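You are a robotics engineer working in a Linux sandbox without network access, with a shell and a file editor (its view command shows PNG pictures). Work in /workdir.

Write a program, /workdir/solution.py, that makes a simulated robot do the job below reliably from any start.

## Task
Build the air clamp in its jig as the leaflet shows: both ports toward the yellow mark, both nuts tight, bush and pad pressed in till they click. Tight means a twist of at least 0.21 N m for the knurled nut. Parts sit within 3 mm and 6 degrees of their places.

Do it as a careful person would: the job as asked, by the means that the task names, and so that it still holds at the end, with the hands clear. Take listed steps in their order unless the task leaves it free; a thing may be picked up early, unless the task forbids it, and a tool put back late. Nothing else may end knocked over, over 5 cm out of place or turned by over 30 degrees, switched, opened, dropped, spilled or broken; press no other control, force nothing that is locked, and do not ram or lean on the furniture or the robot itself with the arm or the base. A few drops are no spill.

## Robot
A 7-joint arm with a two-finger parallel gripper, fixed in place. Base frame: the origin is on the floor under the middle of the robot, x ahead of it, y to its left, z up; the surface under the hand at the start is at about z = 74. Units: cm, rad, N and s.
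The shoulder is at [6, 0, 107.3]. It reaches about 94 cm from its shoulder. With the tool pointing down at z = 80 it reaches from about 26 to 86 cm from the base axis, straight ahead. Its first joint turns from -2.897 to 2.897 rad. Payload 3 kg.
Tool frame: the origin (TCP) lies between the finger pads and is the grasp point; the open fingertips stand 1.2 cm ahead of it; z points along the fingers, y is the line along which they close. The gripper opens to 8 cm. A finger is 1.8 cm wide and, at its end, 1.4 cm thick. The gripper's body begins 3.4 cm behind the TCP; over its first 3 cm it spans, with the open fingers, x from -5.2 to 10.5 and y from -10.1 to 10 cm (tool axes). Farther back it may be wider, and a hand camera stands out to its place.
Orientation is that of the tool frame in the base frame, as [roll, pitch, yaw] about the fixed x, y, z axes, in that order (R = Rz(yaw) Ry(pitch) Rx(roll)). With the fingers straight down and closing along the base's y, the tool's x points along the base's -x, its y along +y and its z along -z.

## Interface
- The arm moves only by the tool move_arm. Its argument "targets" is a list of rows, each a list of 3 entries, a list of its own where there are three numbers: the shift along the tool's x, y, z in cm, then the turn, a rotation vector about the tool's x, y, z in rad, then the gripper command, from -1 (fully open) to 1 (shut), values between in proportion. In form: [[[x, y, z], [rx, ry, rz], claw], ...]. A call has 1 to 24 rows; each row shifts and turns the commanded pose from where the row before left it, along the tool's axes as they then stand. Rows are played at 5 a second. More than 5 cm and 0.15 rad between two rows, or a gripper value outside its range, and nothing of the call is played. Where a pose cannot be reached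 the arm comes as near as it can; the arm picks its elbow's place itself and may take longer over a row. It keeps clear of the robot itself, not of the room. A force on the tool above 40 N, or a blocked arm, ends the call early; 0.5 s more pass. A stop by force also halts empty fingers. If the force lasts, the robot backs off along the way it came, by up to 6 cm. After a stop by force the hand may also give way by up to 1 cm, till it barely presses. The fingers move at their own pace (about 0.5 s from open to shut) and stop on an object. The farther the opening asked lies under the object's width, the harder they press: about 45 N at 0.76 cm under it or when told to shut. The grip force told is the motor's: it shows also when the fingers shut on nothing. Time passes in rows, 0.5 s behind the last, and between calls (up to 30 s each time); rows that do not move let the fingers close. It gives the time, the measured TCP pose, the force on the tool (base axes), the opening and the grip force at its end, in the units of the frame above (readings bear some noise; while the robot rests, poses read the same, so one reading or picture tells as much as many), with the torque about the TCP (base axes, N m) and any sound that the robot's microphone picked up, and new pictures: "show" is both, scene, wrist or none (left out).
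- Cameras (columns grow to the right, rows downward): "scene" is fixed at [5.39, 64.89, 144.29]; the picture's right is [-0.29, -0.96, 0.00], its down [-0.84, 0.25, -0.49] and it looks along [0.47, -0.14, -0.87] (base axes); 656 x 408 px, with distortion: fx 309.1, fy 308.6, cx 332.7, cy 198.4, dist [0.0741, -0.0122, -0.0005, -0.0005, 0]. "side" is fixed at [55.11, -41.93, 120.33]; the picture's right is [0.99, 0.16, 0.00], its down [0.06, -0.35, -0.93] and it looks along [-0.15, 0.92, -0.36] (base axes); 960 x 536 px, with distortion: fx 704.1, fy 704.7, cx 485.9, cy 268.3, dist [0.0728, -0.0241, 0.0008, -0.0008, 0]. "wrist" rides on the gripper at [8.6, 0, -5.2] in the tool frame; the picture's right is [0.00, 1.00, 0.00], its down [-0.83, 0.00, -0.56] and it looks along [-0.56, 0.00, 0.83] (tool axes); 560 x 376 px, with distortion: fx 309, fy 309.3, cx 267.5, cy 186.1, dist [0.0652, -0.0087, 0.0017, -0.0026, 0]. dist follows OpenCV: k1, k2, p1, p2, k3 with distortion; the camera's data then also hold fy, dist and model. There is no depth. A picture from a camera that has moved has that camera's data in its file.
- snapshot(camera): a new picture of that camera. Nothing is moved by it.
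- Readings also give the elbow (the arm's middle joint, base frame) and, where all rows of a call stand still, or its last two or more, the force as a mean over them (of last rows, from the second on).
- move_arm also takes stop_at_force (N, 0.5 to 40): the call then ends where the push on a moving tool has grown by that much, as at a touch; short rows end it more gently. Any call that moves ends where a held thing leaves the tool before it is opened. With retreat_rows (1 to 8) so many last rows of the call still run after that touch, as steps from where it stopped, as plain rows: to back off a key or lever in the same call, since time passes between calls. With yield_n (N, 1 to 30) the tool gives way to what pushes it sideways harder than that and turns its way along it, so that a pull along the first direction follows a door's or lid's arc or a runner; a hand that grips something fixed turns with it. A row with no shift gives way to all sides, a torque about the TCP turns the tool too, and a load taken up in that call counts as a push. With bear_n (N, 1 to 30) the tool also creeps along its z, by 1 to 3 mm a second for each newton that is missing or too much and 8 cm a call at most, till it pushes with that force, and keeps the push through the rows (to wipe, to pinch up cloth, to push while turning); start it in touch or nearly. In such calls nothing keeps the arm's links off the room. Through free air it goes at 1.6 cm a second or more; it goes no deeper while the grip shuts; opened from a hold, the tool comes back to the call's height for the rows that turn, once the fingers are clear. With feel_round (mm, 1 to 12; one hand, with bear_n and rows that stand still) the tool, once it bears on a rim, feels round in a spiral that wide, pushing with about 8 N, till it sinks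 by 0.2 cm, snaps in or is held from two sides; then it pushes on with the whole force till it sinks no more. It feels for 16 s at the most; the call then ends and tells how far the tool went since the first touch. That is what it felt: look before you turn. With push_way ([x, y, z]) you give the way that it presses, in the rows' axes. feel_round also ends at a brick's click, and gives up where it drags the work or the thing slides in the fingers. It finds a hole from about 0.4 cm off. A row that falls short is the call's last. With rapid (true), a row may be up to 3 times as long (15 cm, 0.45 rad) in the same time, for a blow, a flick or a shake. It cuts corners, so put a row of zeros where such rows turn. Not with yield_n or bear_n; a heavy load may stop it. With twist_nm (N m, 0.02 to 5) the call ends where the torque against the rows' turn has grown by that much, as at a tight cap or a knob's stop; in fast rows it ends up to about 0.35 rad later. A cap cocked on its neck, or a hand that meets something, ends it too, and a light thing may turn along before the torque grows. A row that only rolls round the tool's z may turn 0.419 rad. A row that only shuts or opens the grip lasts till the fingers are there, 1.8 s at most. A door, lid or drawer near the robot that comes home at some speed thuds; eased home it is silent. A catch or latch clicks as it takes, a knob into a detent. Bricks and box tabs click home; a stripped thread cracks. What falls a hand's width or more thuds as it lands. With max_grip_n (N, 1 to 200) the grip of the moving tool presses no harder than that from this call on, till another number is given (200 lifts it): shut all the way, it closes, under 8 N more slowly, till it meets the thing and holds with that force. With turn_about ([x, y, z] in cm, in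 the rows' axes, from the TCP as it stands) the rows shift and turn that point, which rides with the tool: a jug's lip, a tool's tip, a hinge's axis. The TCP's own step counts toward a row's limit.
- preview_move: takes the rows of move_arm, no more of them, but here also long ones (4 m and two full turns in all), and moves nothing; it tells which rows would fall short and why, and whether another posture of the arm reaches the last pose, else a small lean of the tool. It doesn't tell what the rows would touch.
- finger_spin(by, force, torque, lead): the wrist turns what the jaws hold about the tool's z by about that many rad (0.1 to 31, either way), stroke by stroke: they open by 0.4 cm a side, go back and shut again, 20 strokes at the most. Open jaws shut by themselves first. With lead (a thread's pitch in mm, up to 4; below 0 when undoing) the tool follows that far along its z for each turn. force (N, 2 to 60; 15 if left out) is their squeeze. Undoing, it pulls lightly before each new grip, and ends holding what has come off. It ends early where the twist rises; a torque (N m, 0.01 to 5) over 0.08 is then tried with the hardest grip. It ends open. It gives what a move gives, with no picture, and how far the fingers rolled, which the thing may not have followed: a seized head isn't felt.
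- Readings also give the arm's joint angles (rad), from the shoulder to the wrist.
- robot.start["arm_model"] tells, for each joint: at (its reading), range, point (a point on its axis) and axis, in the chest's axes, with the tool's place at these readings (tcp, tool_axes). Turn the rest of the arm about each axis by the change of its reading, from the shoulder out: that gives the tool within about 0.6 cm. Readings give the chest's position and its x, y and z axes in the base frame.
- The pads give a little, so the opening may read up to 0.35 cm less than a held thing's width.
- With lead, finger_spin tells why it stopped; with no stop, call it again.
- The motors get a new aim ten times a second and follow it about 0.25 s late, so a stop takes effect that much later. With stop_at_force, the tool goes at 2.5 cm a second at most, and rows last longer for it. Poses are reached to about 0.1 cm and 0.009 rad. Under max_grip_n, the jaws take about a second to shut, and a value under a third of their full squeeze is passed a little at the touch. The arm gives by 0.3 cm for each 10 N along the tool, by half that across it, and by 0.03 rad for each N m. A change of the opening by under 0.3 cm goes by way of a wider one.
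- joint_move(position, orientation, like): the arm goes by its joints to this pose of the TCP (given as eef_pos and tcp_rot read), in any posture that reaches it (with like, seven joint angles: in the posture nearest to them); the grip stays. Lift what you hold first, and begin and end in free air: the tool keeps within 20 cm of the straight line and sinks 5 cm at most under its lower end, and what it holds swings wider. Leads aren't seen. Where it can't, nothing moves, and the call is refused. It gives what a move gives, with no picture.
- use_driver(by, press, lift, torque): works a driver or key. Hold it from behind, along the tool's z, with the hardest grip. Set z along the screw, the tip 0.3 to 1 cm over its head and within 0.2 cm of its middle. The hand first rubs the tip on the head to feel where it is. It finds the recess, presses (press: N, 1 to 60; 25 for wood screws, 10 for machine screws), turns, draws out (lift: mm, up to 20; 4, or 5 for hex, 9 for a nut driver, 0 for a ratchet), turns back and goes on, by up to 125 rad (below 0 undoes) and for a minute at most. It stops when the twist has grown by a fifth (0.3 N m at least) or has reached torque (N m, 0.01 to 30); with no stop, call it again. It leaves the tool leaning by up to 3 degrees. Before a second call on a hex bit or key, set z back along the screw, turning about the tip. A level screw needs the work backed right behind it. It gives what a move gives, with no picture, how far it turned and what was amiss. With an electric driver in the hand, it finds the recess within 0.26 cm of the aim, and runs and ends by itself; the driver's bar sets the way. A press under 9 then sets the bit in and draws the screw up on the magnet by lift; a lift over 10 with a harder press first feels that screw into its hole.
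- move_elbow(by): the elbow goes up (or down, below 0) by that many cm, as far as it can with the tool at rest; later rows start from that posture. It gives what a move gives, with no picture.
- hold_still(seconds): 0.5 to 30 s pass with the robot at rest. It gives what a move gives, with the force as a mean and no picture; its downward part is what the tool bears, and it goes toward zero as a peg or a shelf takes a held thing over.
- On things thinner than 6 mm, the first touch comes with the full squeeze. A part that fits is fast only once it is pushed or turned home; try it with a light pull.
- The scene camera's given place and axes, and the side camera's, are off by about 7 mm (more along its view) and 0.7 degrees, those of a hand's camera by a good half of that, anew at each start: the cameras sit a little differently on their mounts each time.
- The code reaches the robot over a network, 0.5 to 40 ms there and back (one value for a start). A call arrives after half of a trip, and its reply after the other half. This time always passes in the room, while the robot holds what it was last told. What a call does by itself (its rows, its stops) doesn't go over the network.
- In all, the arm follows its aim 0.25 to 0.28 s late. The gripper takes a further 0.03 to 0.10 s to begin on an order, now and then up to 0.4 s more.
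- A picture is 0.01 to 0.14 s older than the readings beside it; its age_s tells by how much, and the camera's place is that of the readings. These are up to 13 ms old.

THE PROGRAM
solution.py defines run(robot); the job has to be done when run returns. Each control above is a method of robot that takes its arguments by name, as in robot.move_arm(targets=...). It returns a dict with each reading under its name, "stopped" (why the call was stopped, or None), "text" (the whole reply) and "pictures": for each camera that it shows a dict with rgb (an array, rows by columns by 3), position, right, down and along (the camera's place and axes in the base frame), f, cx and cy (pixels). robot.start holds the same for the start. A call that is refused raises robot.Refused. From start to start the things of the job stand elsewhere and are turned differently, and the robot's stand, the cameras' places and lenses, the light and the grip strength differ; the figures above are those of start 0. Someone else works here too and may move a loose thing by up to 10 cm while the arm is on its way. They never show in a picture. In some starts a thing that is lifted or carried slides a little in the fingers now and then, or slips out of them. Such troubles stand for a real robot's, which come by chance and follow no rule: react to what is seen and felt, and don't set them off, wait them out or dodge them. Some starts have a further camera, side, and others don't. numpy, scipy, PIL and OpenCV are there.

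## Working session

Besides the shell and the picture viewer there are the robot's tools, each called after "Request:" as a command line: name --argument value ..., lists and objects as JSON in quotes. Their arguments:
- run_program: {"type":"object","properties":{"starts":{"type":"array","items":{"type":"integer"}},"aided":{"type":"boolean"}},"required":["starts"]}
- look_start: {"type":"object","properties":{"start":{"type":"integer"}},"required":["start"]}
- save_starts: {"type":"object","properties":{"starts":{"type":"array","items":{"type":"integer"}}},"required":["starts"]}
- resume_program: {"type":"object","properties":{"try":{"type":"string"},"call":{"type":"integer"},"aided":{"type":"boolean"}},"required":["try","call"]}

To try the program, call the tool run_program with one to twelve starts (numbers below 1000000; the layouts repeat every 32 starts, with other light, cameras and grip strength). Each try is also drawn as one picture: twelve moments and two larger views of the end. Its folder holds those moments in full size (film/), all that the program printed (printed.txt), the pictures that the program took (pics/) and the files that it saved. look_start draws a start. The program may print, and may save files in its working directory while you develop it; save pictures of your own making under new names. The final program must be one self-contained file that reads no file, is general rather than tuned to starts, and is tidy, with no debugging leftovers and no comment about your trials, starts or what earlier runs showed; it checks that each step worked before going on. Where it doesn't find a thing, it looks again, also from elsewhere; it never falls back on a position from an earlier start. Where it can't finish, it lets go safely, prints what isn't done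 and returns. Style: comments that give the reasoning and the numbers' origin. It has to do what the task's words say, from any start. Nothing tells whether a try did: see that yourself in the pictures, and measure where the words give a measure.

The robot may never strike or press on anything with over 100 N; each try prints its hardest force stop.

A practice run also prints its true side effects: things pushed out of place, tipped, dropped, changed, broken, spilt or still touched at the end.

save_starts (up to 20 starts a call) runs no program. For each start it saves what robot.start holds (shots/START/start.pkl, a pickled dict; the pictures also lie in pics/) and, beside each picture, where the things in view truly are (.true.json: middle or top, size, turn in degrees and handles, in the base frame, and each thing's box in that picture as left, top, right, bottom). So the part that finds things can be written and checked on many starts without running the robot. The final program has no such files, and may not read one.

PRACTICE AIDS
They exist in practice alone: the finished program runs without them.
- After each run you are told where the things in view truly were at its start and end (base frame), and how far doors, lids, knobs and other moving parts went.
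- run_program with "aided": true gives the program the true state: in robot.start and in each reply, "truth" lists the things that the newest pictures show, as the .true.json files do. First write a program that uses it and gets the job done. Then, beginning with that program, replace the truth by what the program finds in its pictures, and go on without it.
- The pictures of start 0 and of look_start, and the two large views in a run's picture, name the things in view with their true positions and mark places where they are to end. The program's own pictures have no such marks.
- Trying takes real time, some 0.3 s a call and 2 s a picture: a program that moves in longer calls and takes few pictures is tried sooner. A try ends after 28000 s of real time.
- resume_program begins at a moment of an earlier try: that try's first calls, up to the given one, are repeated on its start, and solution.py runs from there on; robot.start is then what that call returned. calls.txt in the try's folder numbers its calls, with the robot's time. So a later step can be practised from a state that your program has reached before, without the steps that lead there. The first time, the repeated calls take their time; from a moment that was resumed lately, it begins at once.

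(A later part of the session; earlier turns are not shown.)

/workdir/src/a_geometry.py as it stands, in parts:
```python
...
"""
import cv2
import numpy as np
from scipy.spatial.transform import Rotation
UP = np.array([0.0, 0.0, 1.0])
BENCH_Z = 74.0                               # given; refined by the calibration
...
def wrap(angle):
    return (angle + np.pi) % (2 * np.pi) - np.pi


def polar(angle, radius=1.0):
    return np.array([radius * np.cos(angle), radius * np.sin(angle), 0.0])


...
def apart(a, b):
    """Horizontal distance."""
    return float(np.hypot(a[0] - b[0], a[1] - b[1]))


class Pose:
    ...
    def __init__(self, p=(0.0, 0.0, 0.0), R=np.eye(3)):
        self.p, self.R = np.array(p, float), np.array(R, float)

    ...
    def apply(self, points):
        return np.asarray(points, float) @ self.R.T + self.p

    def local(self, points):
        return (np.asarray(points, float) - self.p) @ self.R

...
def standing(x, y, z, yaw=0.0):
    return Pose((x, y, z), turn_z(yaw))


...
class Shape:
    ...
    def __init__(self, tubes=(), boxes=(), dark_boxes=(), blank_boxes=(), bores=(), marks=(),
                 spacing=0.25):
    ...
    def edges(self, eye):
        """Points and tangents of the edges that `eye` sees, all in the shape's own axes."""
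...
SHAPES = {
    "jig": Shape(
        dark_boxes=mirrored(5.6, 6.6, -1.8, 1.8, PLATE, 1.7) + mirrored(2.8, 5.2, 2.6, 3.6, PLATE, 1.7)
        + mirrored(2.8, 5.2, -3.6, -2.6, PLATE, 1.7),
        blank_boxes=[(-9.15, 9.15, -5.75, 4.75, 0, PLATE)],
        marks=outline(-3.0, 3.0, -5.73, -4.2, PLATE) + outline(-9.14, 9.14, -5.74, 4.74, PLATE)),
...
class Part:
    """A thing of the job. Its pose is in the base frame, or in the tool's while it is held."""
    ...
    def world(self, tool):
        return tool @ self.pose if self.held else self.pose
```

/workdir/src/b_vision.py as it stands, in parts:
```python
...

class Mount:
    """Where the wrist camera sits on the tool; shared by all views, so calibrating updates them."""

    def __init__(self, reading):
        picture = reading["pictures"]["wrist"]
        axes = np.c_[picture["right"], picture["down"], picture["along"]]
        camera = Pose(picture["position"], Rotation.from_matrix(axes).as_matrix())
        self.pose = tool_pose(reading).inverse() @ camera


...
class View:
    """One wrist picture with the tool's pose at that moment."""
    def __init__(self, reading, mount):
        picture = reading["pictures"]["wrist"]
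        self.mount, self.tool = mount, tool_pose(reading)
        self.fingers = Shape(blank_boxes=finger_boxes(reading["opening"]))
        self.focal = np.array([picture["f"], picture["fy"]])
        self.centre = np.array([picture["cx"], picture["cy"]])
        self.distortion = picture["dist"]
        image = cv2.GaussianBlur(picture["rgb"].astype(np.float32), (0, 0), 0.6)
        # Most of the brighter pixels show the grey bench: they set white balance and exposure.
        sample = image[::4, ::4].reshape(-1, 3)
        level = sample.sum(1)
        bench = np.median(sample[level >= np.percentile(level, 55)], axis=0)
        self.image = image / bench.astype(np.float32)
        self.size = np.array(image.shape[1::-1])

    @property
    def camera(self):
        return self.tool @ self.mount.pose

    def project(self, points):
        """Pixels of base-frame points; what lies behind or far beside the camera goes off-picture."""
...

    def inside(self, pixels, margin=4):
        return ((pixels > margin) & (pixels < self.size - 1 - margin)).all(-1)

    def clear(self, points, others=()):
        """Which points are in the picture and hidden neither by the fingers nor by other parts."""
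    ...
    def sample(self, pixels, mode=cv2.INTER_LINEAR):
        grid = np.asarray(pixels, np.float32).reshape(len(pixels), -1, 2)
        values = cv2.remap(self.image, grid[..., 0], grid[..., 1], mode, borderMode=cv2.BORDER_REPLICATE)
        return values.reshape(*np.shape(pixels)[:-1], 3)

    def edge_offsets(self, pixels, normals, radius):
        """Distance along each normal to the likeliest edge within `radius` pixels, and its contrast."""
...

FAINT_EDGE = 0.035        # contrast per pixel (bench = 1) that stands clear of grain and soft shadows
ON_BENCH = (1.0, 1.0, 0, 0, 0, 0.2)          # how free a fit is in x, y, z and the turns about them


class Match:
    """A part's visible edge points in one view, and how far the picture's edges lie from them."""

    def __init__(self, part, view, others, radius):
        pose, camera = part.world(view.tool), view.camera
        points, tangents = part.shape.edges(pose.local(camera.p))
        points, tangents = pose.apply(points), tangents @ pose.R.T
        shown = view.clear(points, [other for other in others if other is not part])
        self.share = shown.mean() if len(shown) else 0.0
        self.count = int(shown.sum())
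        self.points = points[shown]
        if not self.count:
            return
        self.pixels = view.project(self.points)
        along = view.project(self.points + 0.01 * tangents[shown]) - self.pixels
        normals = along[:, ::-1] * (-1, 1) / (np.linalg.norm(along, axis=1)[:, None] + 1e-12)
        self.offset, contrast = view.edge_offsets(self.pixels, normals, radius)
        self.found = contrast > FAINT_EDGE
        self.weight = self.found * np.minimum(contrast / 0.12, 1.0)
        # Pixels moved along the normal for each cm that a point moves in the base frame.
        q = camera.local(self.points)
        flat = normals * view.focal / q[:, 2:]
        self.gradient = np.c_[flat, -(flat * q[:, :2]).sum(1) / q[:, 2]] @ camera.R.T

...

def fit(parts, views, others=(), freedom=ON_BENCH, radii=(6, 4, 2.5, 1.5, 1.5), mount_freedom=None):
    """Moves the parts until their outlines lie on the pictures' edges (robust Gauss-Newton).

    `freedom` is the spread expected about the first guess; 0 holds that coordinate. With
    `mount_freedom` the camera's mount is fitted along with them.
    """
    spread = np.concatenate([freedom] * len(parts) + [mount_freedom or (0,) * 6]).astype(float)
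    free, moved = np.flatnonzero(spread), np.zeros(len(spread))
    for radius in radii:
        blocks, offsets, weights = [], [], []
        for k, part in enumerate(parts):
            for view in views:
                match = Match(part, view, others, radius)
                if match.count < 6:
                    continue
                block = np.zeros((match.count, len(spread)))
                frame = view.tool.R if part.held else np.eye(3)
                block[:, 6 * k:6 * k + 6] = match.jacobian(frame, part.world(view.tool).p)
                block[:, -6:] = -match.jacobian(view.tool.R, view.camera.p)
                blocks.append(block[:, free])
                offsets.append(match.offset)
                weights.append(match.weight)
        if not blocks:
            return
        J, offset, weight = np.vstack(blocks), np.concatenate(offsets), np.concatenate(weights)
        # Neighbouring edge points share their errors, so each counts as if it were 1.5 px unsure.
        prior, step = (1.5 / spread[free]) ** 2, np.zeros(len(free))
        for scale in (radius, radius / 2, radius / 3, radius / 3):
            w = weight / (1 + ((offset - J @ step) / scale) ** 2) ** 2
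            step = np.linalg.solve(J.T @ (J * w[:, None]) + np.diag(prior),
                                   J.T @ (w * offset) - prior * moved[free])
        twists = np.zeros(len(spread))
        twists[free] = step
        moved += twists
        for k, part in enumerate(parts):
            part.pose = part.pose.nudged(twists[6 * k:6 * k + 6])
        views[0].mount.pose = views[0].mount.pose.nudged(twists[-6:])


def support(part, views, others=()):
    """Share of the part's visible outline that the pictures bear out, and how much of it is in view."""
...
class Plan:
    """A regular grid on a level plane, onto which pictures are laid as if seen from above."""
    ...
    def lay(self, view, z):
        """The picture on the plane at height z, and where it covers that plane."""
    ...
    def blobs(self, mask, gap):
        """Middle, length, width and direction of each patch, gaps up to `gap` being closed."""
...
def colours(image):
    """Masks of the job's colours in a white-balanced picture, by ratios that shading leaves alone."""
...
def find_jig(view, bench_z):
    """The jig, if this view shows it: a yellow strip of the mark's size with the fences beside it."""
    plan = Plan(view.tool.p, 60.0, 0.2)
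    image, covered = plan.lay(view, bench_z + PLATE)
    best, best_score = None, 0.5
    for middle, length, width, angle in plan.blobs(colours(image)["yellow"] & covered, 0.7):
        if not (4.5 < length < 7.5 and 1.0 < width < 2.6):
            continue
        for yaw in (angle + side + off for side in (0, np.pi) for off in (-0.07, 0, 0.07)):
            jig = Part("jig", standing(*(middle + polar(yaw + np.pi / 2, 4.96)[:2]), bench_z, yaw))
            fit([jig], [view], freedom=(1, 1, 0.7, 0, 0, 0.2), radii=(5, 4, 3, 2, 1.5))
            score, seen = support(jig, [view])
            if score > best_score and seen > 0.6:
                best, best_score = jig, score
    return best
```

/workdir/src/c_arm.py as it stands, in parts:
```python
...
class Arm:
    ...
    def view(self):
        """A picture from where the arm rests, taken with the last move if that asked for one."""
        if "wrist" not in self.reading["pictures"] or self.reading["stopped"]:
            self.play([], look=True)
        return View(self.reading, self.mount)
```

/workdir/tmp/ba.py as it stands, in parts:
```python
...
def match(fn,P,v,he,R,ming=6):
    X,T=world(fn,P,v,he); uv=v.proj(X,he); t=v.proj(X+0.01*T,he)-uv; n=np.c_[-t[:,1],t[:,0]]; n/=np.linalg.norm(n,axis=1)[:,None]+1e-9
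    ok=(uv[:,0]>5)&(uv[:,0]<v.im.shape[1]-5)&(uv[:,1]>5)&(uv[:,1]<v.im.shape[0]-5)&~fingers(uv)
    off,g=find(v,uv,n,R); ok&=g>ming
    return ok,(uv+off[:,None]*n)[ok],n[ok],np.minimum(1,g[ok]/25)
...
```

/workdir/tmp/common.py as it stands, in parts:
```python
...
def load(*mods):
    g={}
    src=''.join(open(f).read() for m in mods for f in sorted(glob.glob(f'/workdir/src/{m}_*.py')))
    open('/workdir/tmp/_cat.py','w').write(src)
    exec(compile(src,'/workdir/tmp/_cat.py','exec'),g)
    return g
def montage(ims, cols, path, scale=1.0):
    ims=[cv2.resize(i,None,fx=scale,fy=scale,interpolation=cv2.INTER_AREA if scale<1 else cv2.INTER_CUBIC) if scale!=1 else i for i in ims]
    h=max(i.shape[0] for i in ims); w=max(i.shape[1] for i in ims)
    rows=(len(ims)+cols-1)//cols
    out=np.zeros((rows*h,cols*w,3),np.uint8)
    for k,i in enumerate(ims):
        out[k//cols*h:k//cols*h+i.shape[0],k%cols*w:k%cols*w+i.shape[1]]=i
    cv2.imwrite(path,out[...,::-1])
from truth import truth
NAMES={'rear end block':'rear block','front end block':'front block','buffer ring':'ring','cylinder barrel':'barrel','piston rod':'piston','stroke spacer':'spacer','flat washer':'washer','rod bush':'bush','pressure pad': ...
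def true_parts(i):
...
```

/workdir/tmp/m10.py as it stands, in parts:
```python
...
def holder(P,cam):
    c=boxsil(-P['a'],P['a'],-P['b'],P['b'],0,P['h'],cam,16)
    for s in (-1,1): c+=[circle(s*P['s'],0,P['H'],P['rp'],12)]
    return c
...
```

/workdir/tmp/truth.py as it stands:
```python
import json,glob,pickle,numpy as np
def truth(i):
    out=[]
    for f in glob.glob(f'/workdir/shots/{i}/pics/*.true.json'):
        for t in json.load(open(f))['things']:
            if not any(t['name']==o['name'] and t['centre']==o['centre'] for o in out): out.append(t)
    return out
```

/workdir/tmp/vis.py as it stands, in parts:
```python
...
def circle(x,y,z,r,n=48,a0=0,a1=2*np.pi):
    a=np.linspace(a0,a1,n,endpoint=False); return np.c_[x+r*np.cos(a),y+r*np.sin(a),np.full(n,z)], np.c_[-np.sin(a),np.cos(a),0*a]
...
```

View /workdir/tmp/o.png

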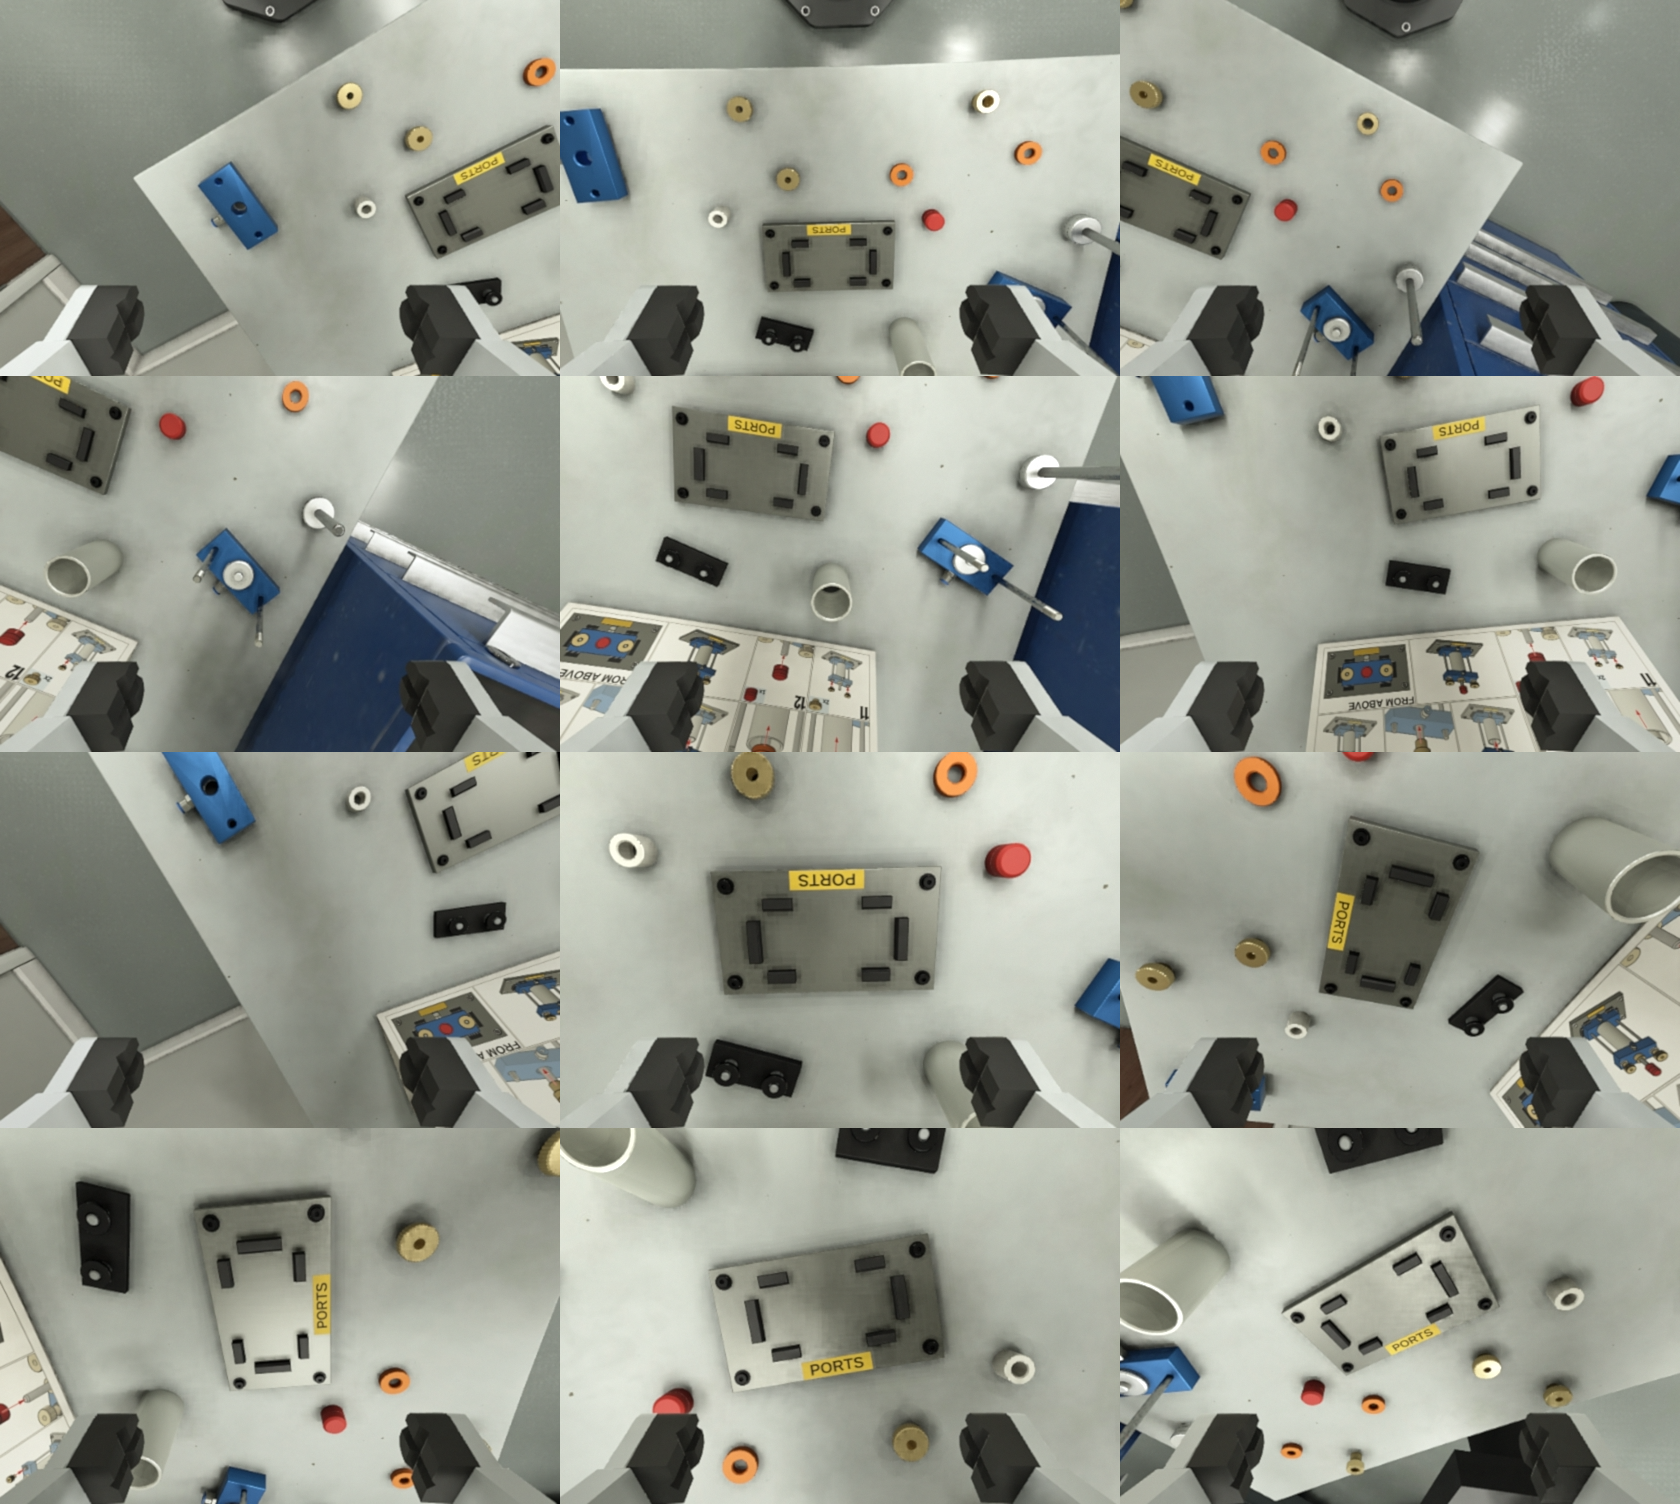

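```bash
cd /workdir && cat > tmp/t2.py <<'E'
from common import *
globals().update(load('a','b','c'))
for s in range(32,44):
    n0,jp,jy,log=pickle.load(open(f'/workdir/runs/007_start{s}/log.pkl','rb'))
    mount=Mount(log[0]); m0=mount.pose
    views=[View(r,mount) for r in log]
    jig=Part('jig',standing(*jp[:2],BENCH_Z,jy))
    t=time.time()
    fit([jig],views[-5:],freedom=(1,1,0.3,0,0,0.2),radii=(8,6,4,3,2,1.5,1.5),mount_freedom=(0.4,0.4,0.4,0.012,0.012,0.012))
    d=Rotation.from_matrix(mount.pose.R@m0.R.T).as_rotvec()
    res=[]
    for v in views[n0:]:
        m=Match(jig,v,[],2.0)
        if m.count>20:
            ok=m.found&(np.abs(m.offset)<1.5); res.append(np.sqrt(np.mean(m.offset[ok]**2)))
    print(s,jig.pose.p,np.degrees(jig.pose.yaw).round(1),'dm',mount.pose.p-m0.p,d*1000,'rms',np.array(res),'%.1fs'%(time.time()-t))
E
cd tmp && python3 t2.py
```

```text
32 [49.9  42.21 74.38] -44.4 dm [ 0.33  0.06 -0.57] [-2.31  2.72 -3.82] rms [0.6  0.83 0.79 0.67 0.71 1.16 0.85 0.54 0.69 0.58 0.68 0.41] 0.1s
33 [56.94 35.   73.94] -44.5 dm [ 0.03 -0.02 -0.29] [-0.84 -0.16 -1.88] rms [0.7  0.66 1.18 0.76 0.7  0.66 0.63 0.44 0.41 0.32 0.54 0.32] 0.1s
34 [56.95 42.06 73.99] -45.0 dm [ 0.58 -0.28 -0.12] [ 3.98 -4.18  0.08] rms [0.7  0.49 0.6  0.74 0.53 0.54 0.61 0.43 0.5  0.34 0.51 0.48] 0.1s
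35 [49.86 42.07 73.99] -45.2 dm [-0.41 -0.02  0.35] [0.17 3.24 1.6 ] rms [0.77 0.66 0.73 0.75 0.52 0.42 0.83 0.4  0.5  0.48 0.51 0.33] 0.1s
36 [53.39 38.54 73.96] -45.1 dm [-0.16  0.06  0.68] [-4.31 -6.85  0.62] rms [0.54 0.57 0.64 0.53 0.58 0.6  0.59 0.44 0.47 0.31 0.48 0.3 ] 0.1s
37 [60.46 31.46 73.98] -45.3 dm [ 0.   -0.38 -0.21] [ 7.72 -4.78  6.42] rms [0.62 0.73 0.62 0.7  0.44 0.7  0.71 0.5  0.61 0.26 0.43 0.48] 0.1s
38 [46.32 45.6  74.02] -45.3 dm [-0.41  0.39  0.42] [0.55 4.02 0.02] rms [0.9  0.46 0.6  0.69 0.45 0.5  0.73 0.4  0.36 0.36 0.44 0.25] 0.1s
39 [53.4  38.53 73.94] -45.3 dm [-0.33  0.03  0.26] [-5.18 -4.89  0.89] rms [0.72 0.8  0.68 0.86 0.7  0.48 1.02 0.45 0.43 0.35 0.46 0.3 ] 0.1s
40 [49.87 42.06 73.98] -45.1 dm [-0.12  0.41  0.17] [-3.82  7.79 -2.56] rms [0.86 0.52 0.56 0.66 0.55 0.51 0.57 0.43 0.52 0.37 0.5  0.38] 0.1s
41 [49.88 49.13 73.96] -45.0 dm [-0.17 -0.04  0.52] [ 2.06 -2.    1.97] rms [0.59 0.5  0.69 0.5  0.49 0.4  0.46 0.47 0.49 0.36 0.46 0.32] 0.1s
42 [46.33 45.59 73.91] -45.1 dm [ 0.19  0.11 -0.11] [ 1.48  1.93 -3.51] rms [0.61 0.66 0.71 0.56 0.55 0.61 0.37 0.48 0.52 0.33 0.48 0.4 ] 0.1s
43 [28.63 56.22 73.89] -45.0 dm [-0.52 -0.28  0.12] [-3.99  0.21  0.97] rms [0.48 0.45 0.6  0.72 0.66 0.45 0.43 0.54 0.3  0.29 0.4  0.46] 0.1s
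```

```bash
cd /workdir && python3 - <<'E'
import re
p='src/b_vision.py'; s=open(p).read()
s=s.replace('''        self.size = np.array(image.shape[1::-1])

''','''        self.size = np.array(image.shape[1::-1])
        # The colour structure tensor: squared contrast per pixel across any direction.
        gx, gy = (cv2.Sobel(self.image, -1, *order) / 8 for order in ((1, 0), (0, 1)))
        self.tensor = np.dstack([(gx * gx).sum(2), (gx * gy).sum(2), (gy * gy).sum(2)])

''')
s=s.replace('''    def inside(self, pixels, margin=4):''','''    def onto(self, pixels, z):
        """Where the rays through these pixels meet the level plane at height z."""
        camera = self.camera
        ideal = cv2.undistortPoints(((pixels - self.centre) / self.focal)[:, None], np.eye(3),
                                    np.array(self.distortion))[:, 0]
        rays = np.c_[ideal, np.ones(len(ideal))] @ camera.R.T
        return camera.p + rays * ((z - camera.p[2]) / np.minimum(rays[:, 2], -0.05))[:, None]

    @cached_property
    def edge_pixels(self):
        """The picture's edges: pixels, directions along them and weights."""
        xx, xy, yy = np.moveaxis(self.tensor, -1, 0)
        angle = 0.5 * np.arctan2(2 * xy, xx - yy)
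        contrast = np.sqrt((xx + yy + np.hypot(xx - yy, 2 * xy)) / 2)
        dx, dy = ((1000 * contrast * f(angle)).astype(np.int16) for f in (np.cos, np.sin))
        v, u = np.nonzero(cv2.Canny(dx, dy, 1000 * FAINT_EDGE, 1500 * FAINT_EDGE, L2gradient=True))
        along = np.c_[-np.sin(angle[v, u]), np.cos(angle[v, u])]
        return np.c_[u, v].astype(float), along, np.minimum(contrast[v, u] / CLEAR_EDGE, 1.0)

    def edges_on(self, z):
        """The edges as if they lay at height z: places, unit normals and weighted lengths."""
        pixels, along, weight = self.edge_pixels
        places = self.onto(pixels, z)[:, :2]
        steps = self.onto(pixels + along, z)[:, :2] - places
        length = np.linalg.norm(steps, axis=1)
        near = length < 0.35                         # farther off, a pixel is too coarse to tell
        return places[near], (steps[:, ::-1] * (-1, 1) / length[:, None])[near], (weight * length)[near]

    def best_shift(self, pixels, normals, reach):
        """The shift, of up to `reach` pixels, that puts most of an outline on edges."""
        steps = np.arange(-reach, reach + 1)
        shifts = np.stack(np.meshgrid(steps, steps), -1).reshape(-1, 2)
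        at = np.clip(np.rint(pixels).astype(int) + shifts[:, None], 0, self.size - 1)
        nx, ny = normals.T
        across = (self.tensor[at[..., 1], at[..., 0]] * np.c_[nx * nx, 2 * nx * ny, ny * ny]).sum(2)
        merit = np.tanh(np.sqrt(np.abs(across)) / CLEAR_EDGE).mean(1)
        return shifts[np.argmax(merit - 0.04 * (shifts ** 2).sum(1) / reach ** 2)]

    def inside(self, pixels, margin=4):''')
s=s.replace('''FAINT_EDGE = 0.035        # contrast per pixel (bench = 1) that stands clear of grain and soft shadows
''','')
s=s.replace('''class Mount:''','''FAINT_EDGE = 0.035        # contrast per pixel (bench = 1) that stands clear of grain and soft shadows
CLEAR_EDGE = 0.12         # from this contrast on an edge counts in full


class Mount:''',1)
s=s.replace("def __init__(self, part, view, others, radius):","def __init__(self, part, view, others, radius, search=0):")
s=s.replace('''        self.offset, contrast = view.edge_offsets(self.pixels, normals, radius)
''','''        shift = view.best_shift(self.pixels, normals, search) if search else np.zeros(2)
        self.offset, contrast = view.edge_offsets(self.pixels + shift, normals, radius)
        self.offset += normals @ shift
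''')
s=s.replace("contrast / 0.12","contrast / CLEAR_EDGE")
s=s.replace('''def fit(parts, views, others=(), freedom=ON_BENCH, radii=(6, 4, 2.5, 1.5, 1.5), mount_freedom=None):''','''def fit(parts, views, others=(), freedom=ON_BENCH, search=6, radii=(3, 3, 2, 1.5, 1.5), mount_freedom=None):''')
s=s.replace('''    `freedom` is the spread expected about the first guess; 0 holds that coordinate. With
    `mount_freedom` the camera's mount is fitted along with them.
''','''    `freedom` is the spread expected about the first guess; 0 holds that coordinate. In the first
    round each outline is sought as a whole within `search` pixels, so that it cannot settle on a
    neighbouring edge. With `mount_freedom` the camera's mount is fitted along with the parts.
''')
s=s.replace("match = Match(part, view, others, radius)\n                if match.count < 6","match = Match(part, view, others, radius, search)\n                if match.count < 6")
s=s.replace('''        for scale in (radius, radius / 2, radius / 3, radius / 3):
''','''        for scale in (radius + 2 * search, radius + search / 2, radius / 2, radius / 3, radius / 3):
''')
s=s.replace('''        moved += twists
''','''        moved, search = moved + twists, 0
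''')
s=s.replace("freedom=(1, 1, 0.7, 0, 0, 0.2), radii=(5, 4, 3, 2, 1.5))","freedom=(1, 1, 0.7, 0, 0, 0.2), radii=(4, 4, 3, 2, 1.5))")
open(p,'w').write(s)
p='src/a_geometry.py'; s=open(p).read()
s=s.replace('import cv2\n','from functools import cached_property\n\nimport cv2\n',1)
open(p,'w').write(s)
E
cd tmp && sed -i 's/radii=(8,6,4,3,2,1.5,1.5)/search=16,radii=(4,3,3,2,1.5,1.5)/' t2.py && python3 t2.py
```

```text
32 [49.87 42.05 73.83] -44.4 dm [ 0.32  0.2  -0.05] [-0.66  2.4  -4.75] rms [0.78 0.92 0.97 0.83 0.88 0.76 0.79 0.63 0.55 0.3  0.45 0.48] 0.5s
33 [56.94 35.   73.94] -44.5 dm [ 0.03 -0.02 -0.29] [-0.75 -0.05 -1.85] rms [0.69 0.66 1.19 0.75 0.7  0.68 0.59 0.44 0.41 0.32 0.54 0.32] 0.2s
34 [56.95 42.06 73.99] -45.0 dm [ 0.58 -0.28 -0.12] [ 3.92 -4.18 -0.02] rms [0.7  0.49 0.61 0.73 0.53 0.54 0.61 0.44 0.5  0.34 0.52 0.47] 0.2s
35 [49.86 42.07 73.98] -45.2 dm [-0.42 -0.02  0.35] [0.21 3.47 1.72] rms [0.76 0.67 0.72 0.77 0.54 0.42 0.83 0.4  0.5  0.48 0.52 0.34] 0.2s
36 [53.39 38.54 73.96] -45.1 dm [-0.16  0.06  0.68] [-4.37 -6.86  0.73] rms [0.53 0.57 0.64 0.54 0.58 0.6  0.61 0.45 0.47 0.31 0.48 0.3 ] 0.2s
37 [60.46 31.46 73.98] -45.3 dm [-0.   -0.38 -0.21] [ 7.62 -4.67  6.52] rms [0.62 0.73 0.63 0.74 0.44 0.69 0.73 0.51 0.61 0.26 0.43 0.48] 0.2s
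38 [46.32 45.6  74.02] -45.3 dm [-0.41  0.39  0.42] [0.5  4.01 0.08] rms [0.91 0.46 0.61 0.72 0.45 0.5  0.73 0.4  0.36 0.36 0.44 0.25] 0.2s
39 [53.4  38.53 73.94] -45.3 dm [-0.34  0.02  0.26] [-5.2  -4.74  0.78] rms [0.74 0.79 0.7  0.87 0.71 0.48 1.01 0.46 0.43 0.35 0.46 0.3 ] 0.2s
40 [49.87 42.06 73.98] -45.1 dm [-0.12  0.41  0.17] [-3.89  7.75 -2.46] rms [0.86 0.51 0.56 0.68 0.54 0.51 0.57 0.43 0.52 0.37 0.5  0.35] 0.2s
41 [49.88 49.13 73.96] -45.0 dm [-0.17 -0.04  0.52] [ 2.14 -2.07  1.85] rms [0.58 0.49 0.69 0.49 0.48 0.4  0.47 0.47 0.48 0.36 0.46 0.32] 0.2s
42 [46.33 45.59 73.91] -45.1 dm [ 0.19  0.11 -0.11] [ 1.4   1.87 -3.59] rms [0.61 0.66 0.72 0.55 0.54 0.61 0.36 0.47 0.52 0.33 0.49 0.4 ] 0.2s
43 [28.63 56.22 73.89] -45.0 dm [-0.52 -0.28  0.12] [-3.99  0.21  0.96] rms [0.48 0.45 0.59 0.72 0.66 0.45 0.43 0.54 0.3  0.29 0.4  0.45] 0.2s
```

```bash
cd /workdir && cat >> tmp/common.py <<'E'
def overlay(g, view, parts, others=(), zoom=3, box=None, radius=2.0, pad=12):
    im=np.clip(view.image*170,0,255).astype(np.uint8)
    ms=[g['Match'](p,view,others,radius) for p in parts]; ms=[m for m in ms if m.count]
    if box is None:
        if not ms: return np.zeros((10,10,3),np.uint8)
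        px=np.vstack([m.pixels for m in ms]); box=(*np.maximum(px.min(0)-pad,0).astype(int),*(px.max(0)+pad).astype(int))
    x0,y0,x1,y1=box
    im=cv2.resize(im[y0:y1,x0:x1],None,fx=zoom,fy=zoom,interpolation=cv2.INTER_CUBIC)
    for m in ms:
        for p,f,o in zip(m.pixels,m.found,m.offset):
            c=(0,255,0) if f and abs(o)<1 else (255,0,255) if f else (255,0,0)
            q=((p-(x0,y0)+0.5)*zoom-0.5)
            cv2.circle(im,tuple(int(round(x)) for x in q),1,c,-1)
    return im
E
cat > tmp/t3.py <<'E'
from common import *
g=load('a','b','c'); globals().update(g)
ims=[]
for s in (32,33):
    n0,jp,jy,log=pickle.load(open(f'/workdir/runs/007_start{s}/log.pkl','rb'))
    mount=Mount(log[0]); m0=mount.pose
    views=[View(r,mount) for r in log]
    jig=Part('jig',standing(*jp[:2],BENCH_Z,jy))
    fit([jig],views[-5:],freedom=(1,1,0.3,0,0,0.2),search=16,radii=(4,3,3,2,1.5,1.5),mount_freedom=(0.4,0.4,0.4,0.012,0.012,0.012))
    ims+=[overlay(g,v,[jig],zoom=2.5) for v in views[-5:]+views[-8:-7]]
montage(ims,3,'o.png')
E
cd tmp && python3 t3.py
```

```text
(no output)
```

View /workdir/tmp/o.png

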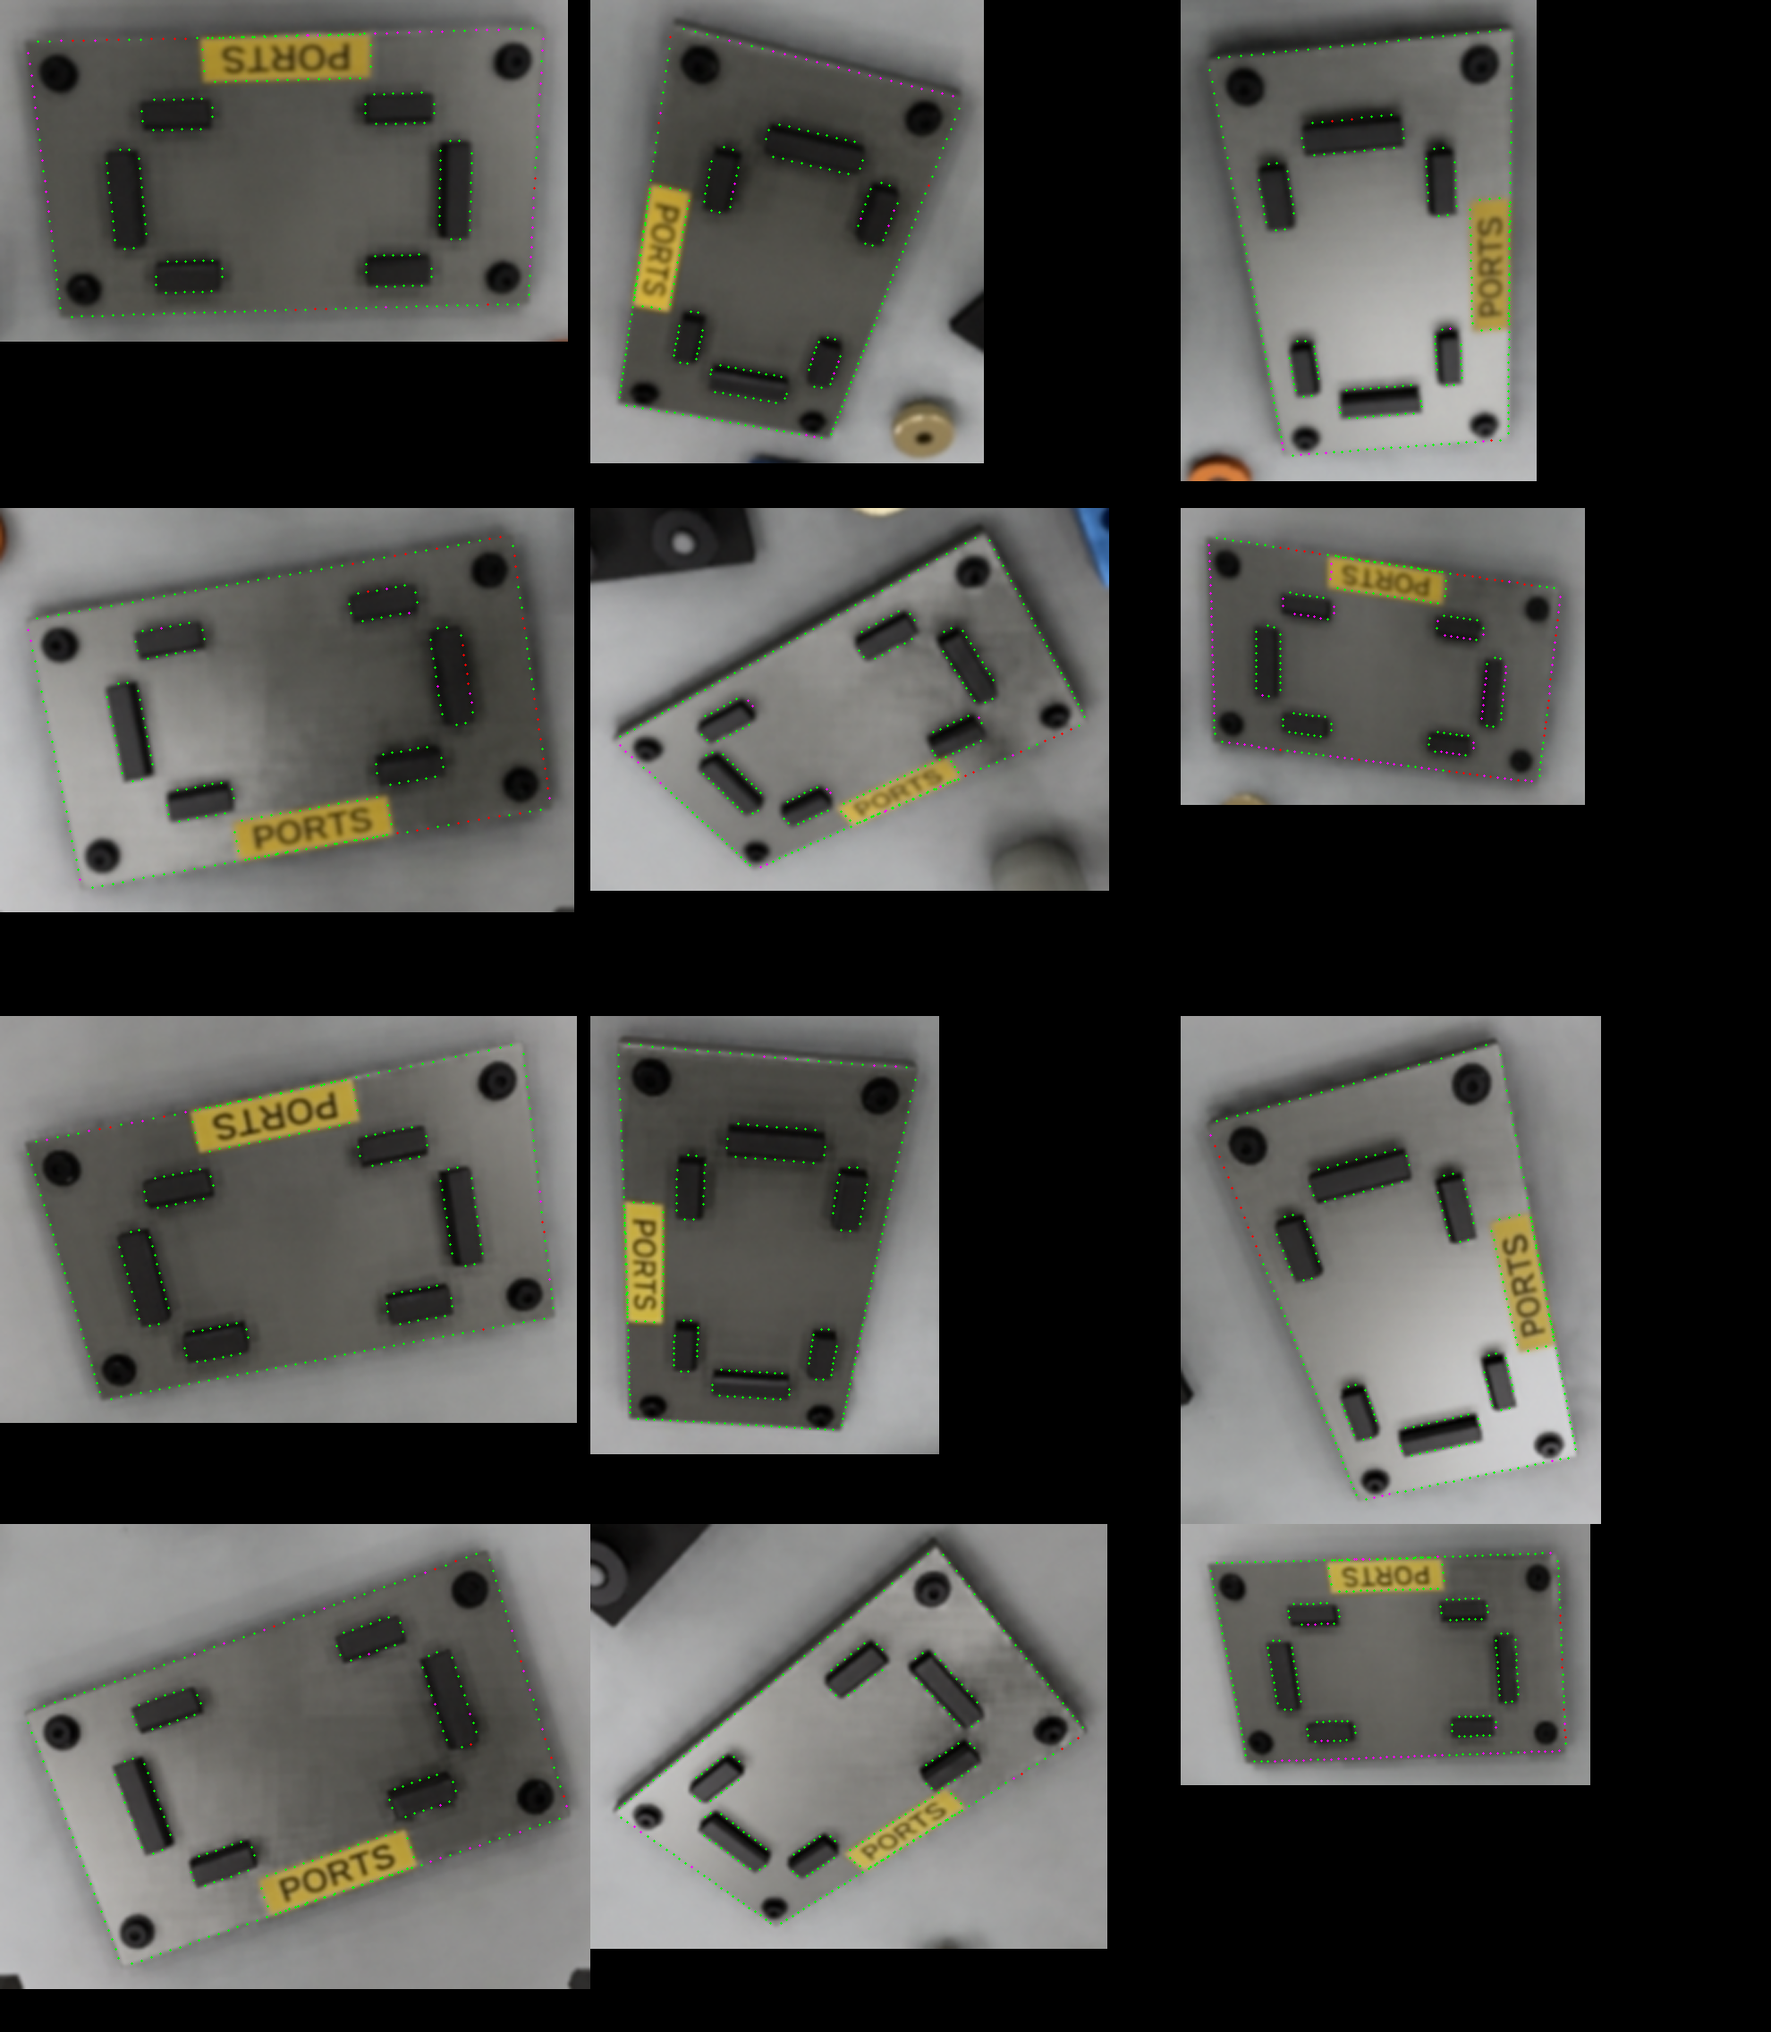

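```bash
cd /workdir && cat >> src/b_vision.py <<'E'


def rim_candidates(kind, views, plan, bench_z, count):
    """Places where the views agree on circles like this part's level rims (a Hough vote)."""
    shape, size = SHAPES[kind], plan.xy.shape[0]
    _, _, bore, radius, _, top, chamfer = shape.tubes[0 if kind == "piston" else -1]
    rims = [radius - chamfer / 2] + [bore + chamfer / 2] * bool(bore)
    votes, cover = np.zeros((size, size), np.float32), np.zeros((size, size), np.float32)
    coarse = np.dstack([plan.xy[::8, ::8], np.full(plan.xy[::8, ::8].shape[:2], bench_z + top)])
    for view in views:
        places, normals, lengths = view.edges_on(bench_z + top)
        for r in rims:
            for side in (-1, 1):
                cells = np.rint((places + side * r * normals - plan.corner) / plan.cell).astype(int)
                ok = ((cells >= 0) & (cells < size)).all(1)
                np.add.at(votes, (cells[ok, 1], cells[ok, 0]), lengths[ok] / r)
        cover += cv2.resize(view.inside(view.project(coarse), 0).astype(np.float32), (size, size))
    score = cv2.GaussianBlur(votes, (0, 0), 0.16 / plan.cell) / (cover + 0.7)
    peaks = np.argwhere((score > 0) & (score == cv2.dilate(score, np.ones((9, 9), np.uint8))))
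    for v, u in peaks[np.argsort(-score[peaks[:, 0], peaks[:, 1]])[:count]]:
        yield Part(kind, standing(*plan.xy[v, u], bench_z))


def patch_candidates(kind, views, plan, bench_z):
    """Patches of the colour and about the size of a block or of the washers' holder."""
    x0, x1, y0, y1, _, top = SHAPES[kind].boxes[0]
    tried = []
    for view in views:
        image, covered = plan.lay(view, bench_z + top)
        for middle, length, width, angle in plan.blobs(colours(image)[TINT[kind]] & covered, 1.2):
            sized = -0.8 < length - (x1 - x0) < 2.5 and -0.8 < width - (y1 - y0) < 2.5
            if sized and all(apart(middle, other) > 0.4 for other in tried):
                tried.append(middle)
                yield Part(kind, standing(*middle, bench_z, angle))


TINT = {"rear block": "blue", "front block": "blue", "holder": "black", "ring": "orange", "pad": "red",
        "nut": "yellow", "bush": "yellow", "spacer": None, "barrel": None, "piston": None}


def top_colours(part, views, others=()):
    """White-balanced colours of the part's top face, from all views that show it."""
    if len(part.shape.boxes):
        x0, x1, y0, y1, _, z = part.shape.boxes[0]
        spots = np.array([(x * x1, y * y1, z) for x in (-0.85, -0.55, 0.55, 0.85) for y in (-0.75, 0.75)])
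    else:
        _, _, bore, radius, _, z, _ = part.shape.tubes[0 if part.kind == "piston" else -1]
        spots = np.array([polar(a, (max(bore, 0.5) + radius) / 2) + UP * z for a in np.arange(12) * np.pi / 6])
    found = [np.zeros((0, 3))]
    for view in views:
        points = part.world(view.tool).apply(spots)
        shown = view.clear(points, [other for other in others if other is not part])
        if shown.any():
            found.append(view.sample(view.project(points[shown])))
    return np.vstack(found)


def tinted(part, views, others=()):
    """Whether the part has its kind's colour; glare may whiten metal in some of the views."""
    spots = top_colours(part, views, others)
    if not len(spots):
        return False
    shares = {name: mask.mean() for name, mask in colours(spots).items()}
    if TINT[part.kind]:
        return shares[TINT[part.kind]] > 0.3
    return sum(shares.values()) < 0.25


def turn_port(block, views, others=()):
    """Turns a block by half a turn if its port, the only thing with edges beside it, is opposite."""
    spots = np.array([(x, y, 1.4) for x in np.linspace(-0.7, 0.7, 7) for y in np.linspace(3.0, 4.1, 6)])
    busy = []
    for side in (-1, 1):
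        points, levels = block.pose.apply(spots * (1, side, 1)), []
        for view in views:
            shown = view.clear(points, [block, *others] if side > 0 else others)
            if shown.mean() > 0.5:
                u, v = np.rint(view.project(points[shown])).astype(int).T
                levels.append(np.sqrt(view.tensor[v, u, 0] + view.tensor[v, u, 2]).mean())
        busy.append(np.median(levels) if levels else 0.05)
    if busy[1] > busy[0]:
        block.pose = block.pose @ standing(0, 0, 0, np.pi)
    return busy


def find_parts(kinds, views, plan, bench_z, known, log=None):
    """One part for each entry of `kinds`, as far as the views show them; best borne out first."""
    scored = []
    for kind in set(kinds):
        if len(SHAPES[kind].boxes):
            candidates = patch_candidates(kind, views, plan, bench_z)
        else:
            candidates = rim_candidates(kind, views, plan, bench_z, 12)
        for part in candidates:
            near = [view for view in views if view.inside(view.project(part.pose.p), -20)]
            if not near or any(overlap(part, other) for other in known):
                continue
            fit([part], near, known, search=8 if len(part.shape.boxes) else 0)
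            score, seen = support(part, near, known)
            if log is not None: log.append((part, score, seen, tinted(part, near, known)))
            if score > 0.45 and seen > 0.6 and tinted(part, near, known):
                scored.append((score, part))
    found, wanted = [], list(kinds)
    for _, part in sorted(scored, key=lambda entry: -entry[0]):
        if part.kind in wanted and not any(overlap(part, other) for other in [*known, *found]):
            wanted.remove(part.kind)
            found.append(part)
    return found


def overlap(a, b):
    """Whether either part's middle lies within the other's footprint."""
    def within(part, point):
        return (np.abs(part.pose.local(point) - part.shape.middle) < (part.shape.high - part.shape.low) / 2)[:2].all()
    return not (a.held or b.held) and (within(a, b.pose.p) or within(b, a.pose.p))
E
cat > tmp/t4.py <<'E'
from common import *
g=load('a','b','c'); globals().update(g)
KINDS=['rear block','front block','holder','ring','ring','pad','nut','nut','bush','spacer','barrel','piston']
stat={}
for s in map(int,sys.argv[1:]):
    n0,jp,jy,log=pickle.load(open(f'/workdir/runs/007_start{s}/log.pkl','rb'))
    mount=Mount(log[0]); m0=mount.pose
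    views=[View(r,mount) for r in log]
    jig=Part('jig',standing(*jp[:2],BENCH_Z,jy))
    fit([jig],views[-5:],freedom=(1,1,0.1,0,0,0.2),search=16,radii=(4,3,3,2,1.5,1.5),mount_freedom=(0.4,0.4,0.4,0.012,0.012,0.012))
    t=time.time(); L=[]
    found=find_parts(KINDS,views,Plan(jig.pose.p,50,0.15),BENCH_Z,[jig],L)
    T=true_parts(s); w=[c for k,c,_ in T if k=='washer']
    if len(w)==2: T.append(('holder',(w[0]+w[1])/2,0))
    miss=[k for k,c,_ in T if k!='washer' and not any(p.kind==k and apart(p.pose.p,c)<0.4 for p in found)]
    wrong=[(p.kind,p.pose.p) for p in found if not any(p.kind==k and apart(p.pose.p,c)<0.4 for k,c,_ in T)]
    ports=[]
    for p in found:
        if 'block' in p.kind:
            b=turn_port(p,views,[o for o in found if o is not p]); y=[y for k,c,y in T if k==p.kind]
            ports.append((np.round(sorted(b),3),np.round(np.degrees(wrap(p.pose.yaw-y[0])),1) if y else None))
    print(s,'%.1fs'%(time.time()-t),len(found),'miss',miss,'wrong',wrong,ports)
    for p,sc,seen,tint in L:
        good=any(p.kind==k and apart(p.pose.p,c)<0.4 for k,c,_ in T)
        if good or (tint and seen>0.6): stat.setdefault((p.kind,good),[]).append(round(sc,2) if tint else -round(sc,2))
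for k in sorted(stat): print(k, np.array(sorted(stat[k])[:8] if k[1] else sorted(stat[k])[-8:]))
E
cd tmp && python3 t4.py 32 33 34 35 36 37 38 39 40 41 42 43
```

```text
32 14.1s 12 miss [] wrong [] [(array([0.04, 0.1 ], dtype=float32), np.float64(0.6)), (array([0.03, 0.09], dtype=float32), np.float64(0.8))]
33 11.3s 12 miss [] wrong [] [(array([0.09, 0.14], dtype=float32), np.float64(0.4)), (array([0.09, 0.11], dtype=float32), np.float64(0.6))]
34 11.2s 12 miss [] wrong [] [(array([0.05, 0.13], dtype=float32), np.float64(-0.2)), (array([0.08, 0.17], dtype=float32), np.float64(-0.3))]
35 11.4s 12 miss [] wrong [] [(array([0.05, 0.09], dtype=float32), np.float64(-0.6)), (array([0.03, 0.11], dtype=float32), np.float64(0.4))]
36 11.8s 12 miss [] wrong [] [(array([0.02, 0.23], dtype=float32), np.float64(-0.4)), (array([0.09, 0.12], dtype=float32), np.float64(0.5))]
37 12.1s 12 miss [] wrong [] [(array([0.05, 0.2 ], dtype=float32), np.float64(-0.3)), (array([0.06, 0.17], dtype=float32), np.float64(-0.9))]
38 11.9s 12 miss [] wrong [] [(array([0.04, 0.18], dtype=float32), np.float64(-0.4)), (array([0.04, 0.22], dtype=float32), np.float64(-0.0))]
39 11.6s 12 miss [] wrong [] [(array([0.06, 0.2 ], dtype=float32), np.float64(0.2)), (array([0.03, 0.15], dtype=float32), np.float64(0.1))]
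40 13.0s 12 miss [] wrong [] [(array([0.09, 0.19], dtype=float32), np.float64(-0.4)), (array([0.04, 0.1 ], dtype=float32), np.float64(-0.4))]
41 10.4s 12 miss [] wrong [] [(array([0.04, 0.14], dtype=float32), np.float64(-0.2)), (array([0.07, 0.08], dtype=float32), np.float64(-0.2))]
42 12.9s 12 miss [] wrong [] [(array([0.08, 0.2 ], dtype=float32), np.float64(0.4)), (array([0.06, 0.11], dtype=float32), np.float64(-0.3))]
43 12.4s 12 miss [] wrong [] [(array([0.08, 0.09], dtype=float32), np.float64(0.5)), (array([0.07, 0.07], dtype=float32), np.float64(-0.1))]
('barrel', False) [0.29 0.29 0.3  0.35 0.35 0.36 0.38 0.43]
('barrel', True) [0.48 0.65 0.7  0.72 0.73 0.74 0.77 0.78]
('bush', False) [0.45 0.46 0.47 0.48 0.49 0.49 0.54 0.56]
('bush', True) [0.64 0.66 0.75 0.78 0.81 0.82 0.83 0.83]
('front block', False) [0.55 0.55 0.56 0.56 0.56 0.56 0.57 0.57]
('front block', True) [0.49 0.55 0.55 0.55 0.56 0.56 0.69 0.69]
('holder', False) [0.15 0.22 0.24 0.28 0.28 0.29 0.34]
('holder', True) [0.64 0.64 0.64 0.64 0.76 0.86 0.86 0.86]
('nut', False) [0.53 0.55 0.55 0.55 0.56 0.57 0.6  0.65]
('nut', True) [0.63 0.66 0.72 0.75 0.75 0.76 0.77 0.78]
('pad', True) [0.62 0.64 0.69 0.74 0.77 0.8  0.81 0.83]
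('piston', False) [0.38 0.38 0.4  0.4  0.4  0.41 0.44 0.51]
('piston', True) [0.63 0.67 0.7  0.76 0.79 0.8  0.84 0.84]
('rear block', False) [0.31 0.32 0.33 0.33 0.33 0.33 0.34 0.35]
('rear block', True) [0.62 0.62 0.71 0.71 0.78 0.78 0.81 0.82]
('ring', True) [0.66 0.69 0.72 0.74 0.78 0.79 0.8  0.81]
('spacer', False) [0.43 0.44 0.46 0.47 0.47 0.5  0.55 0.63]
('spacer', True) [0.55 0.76 0.77 0.77 0.79 0.86 0.86 0.86]
```

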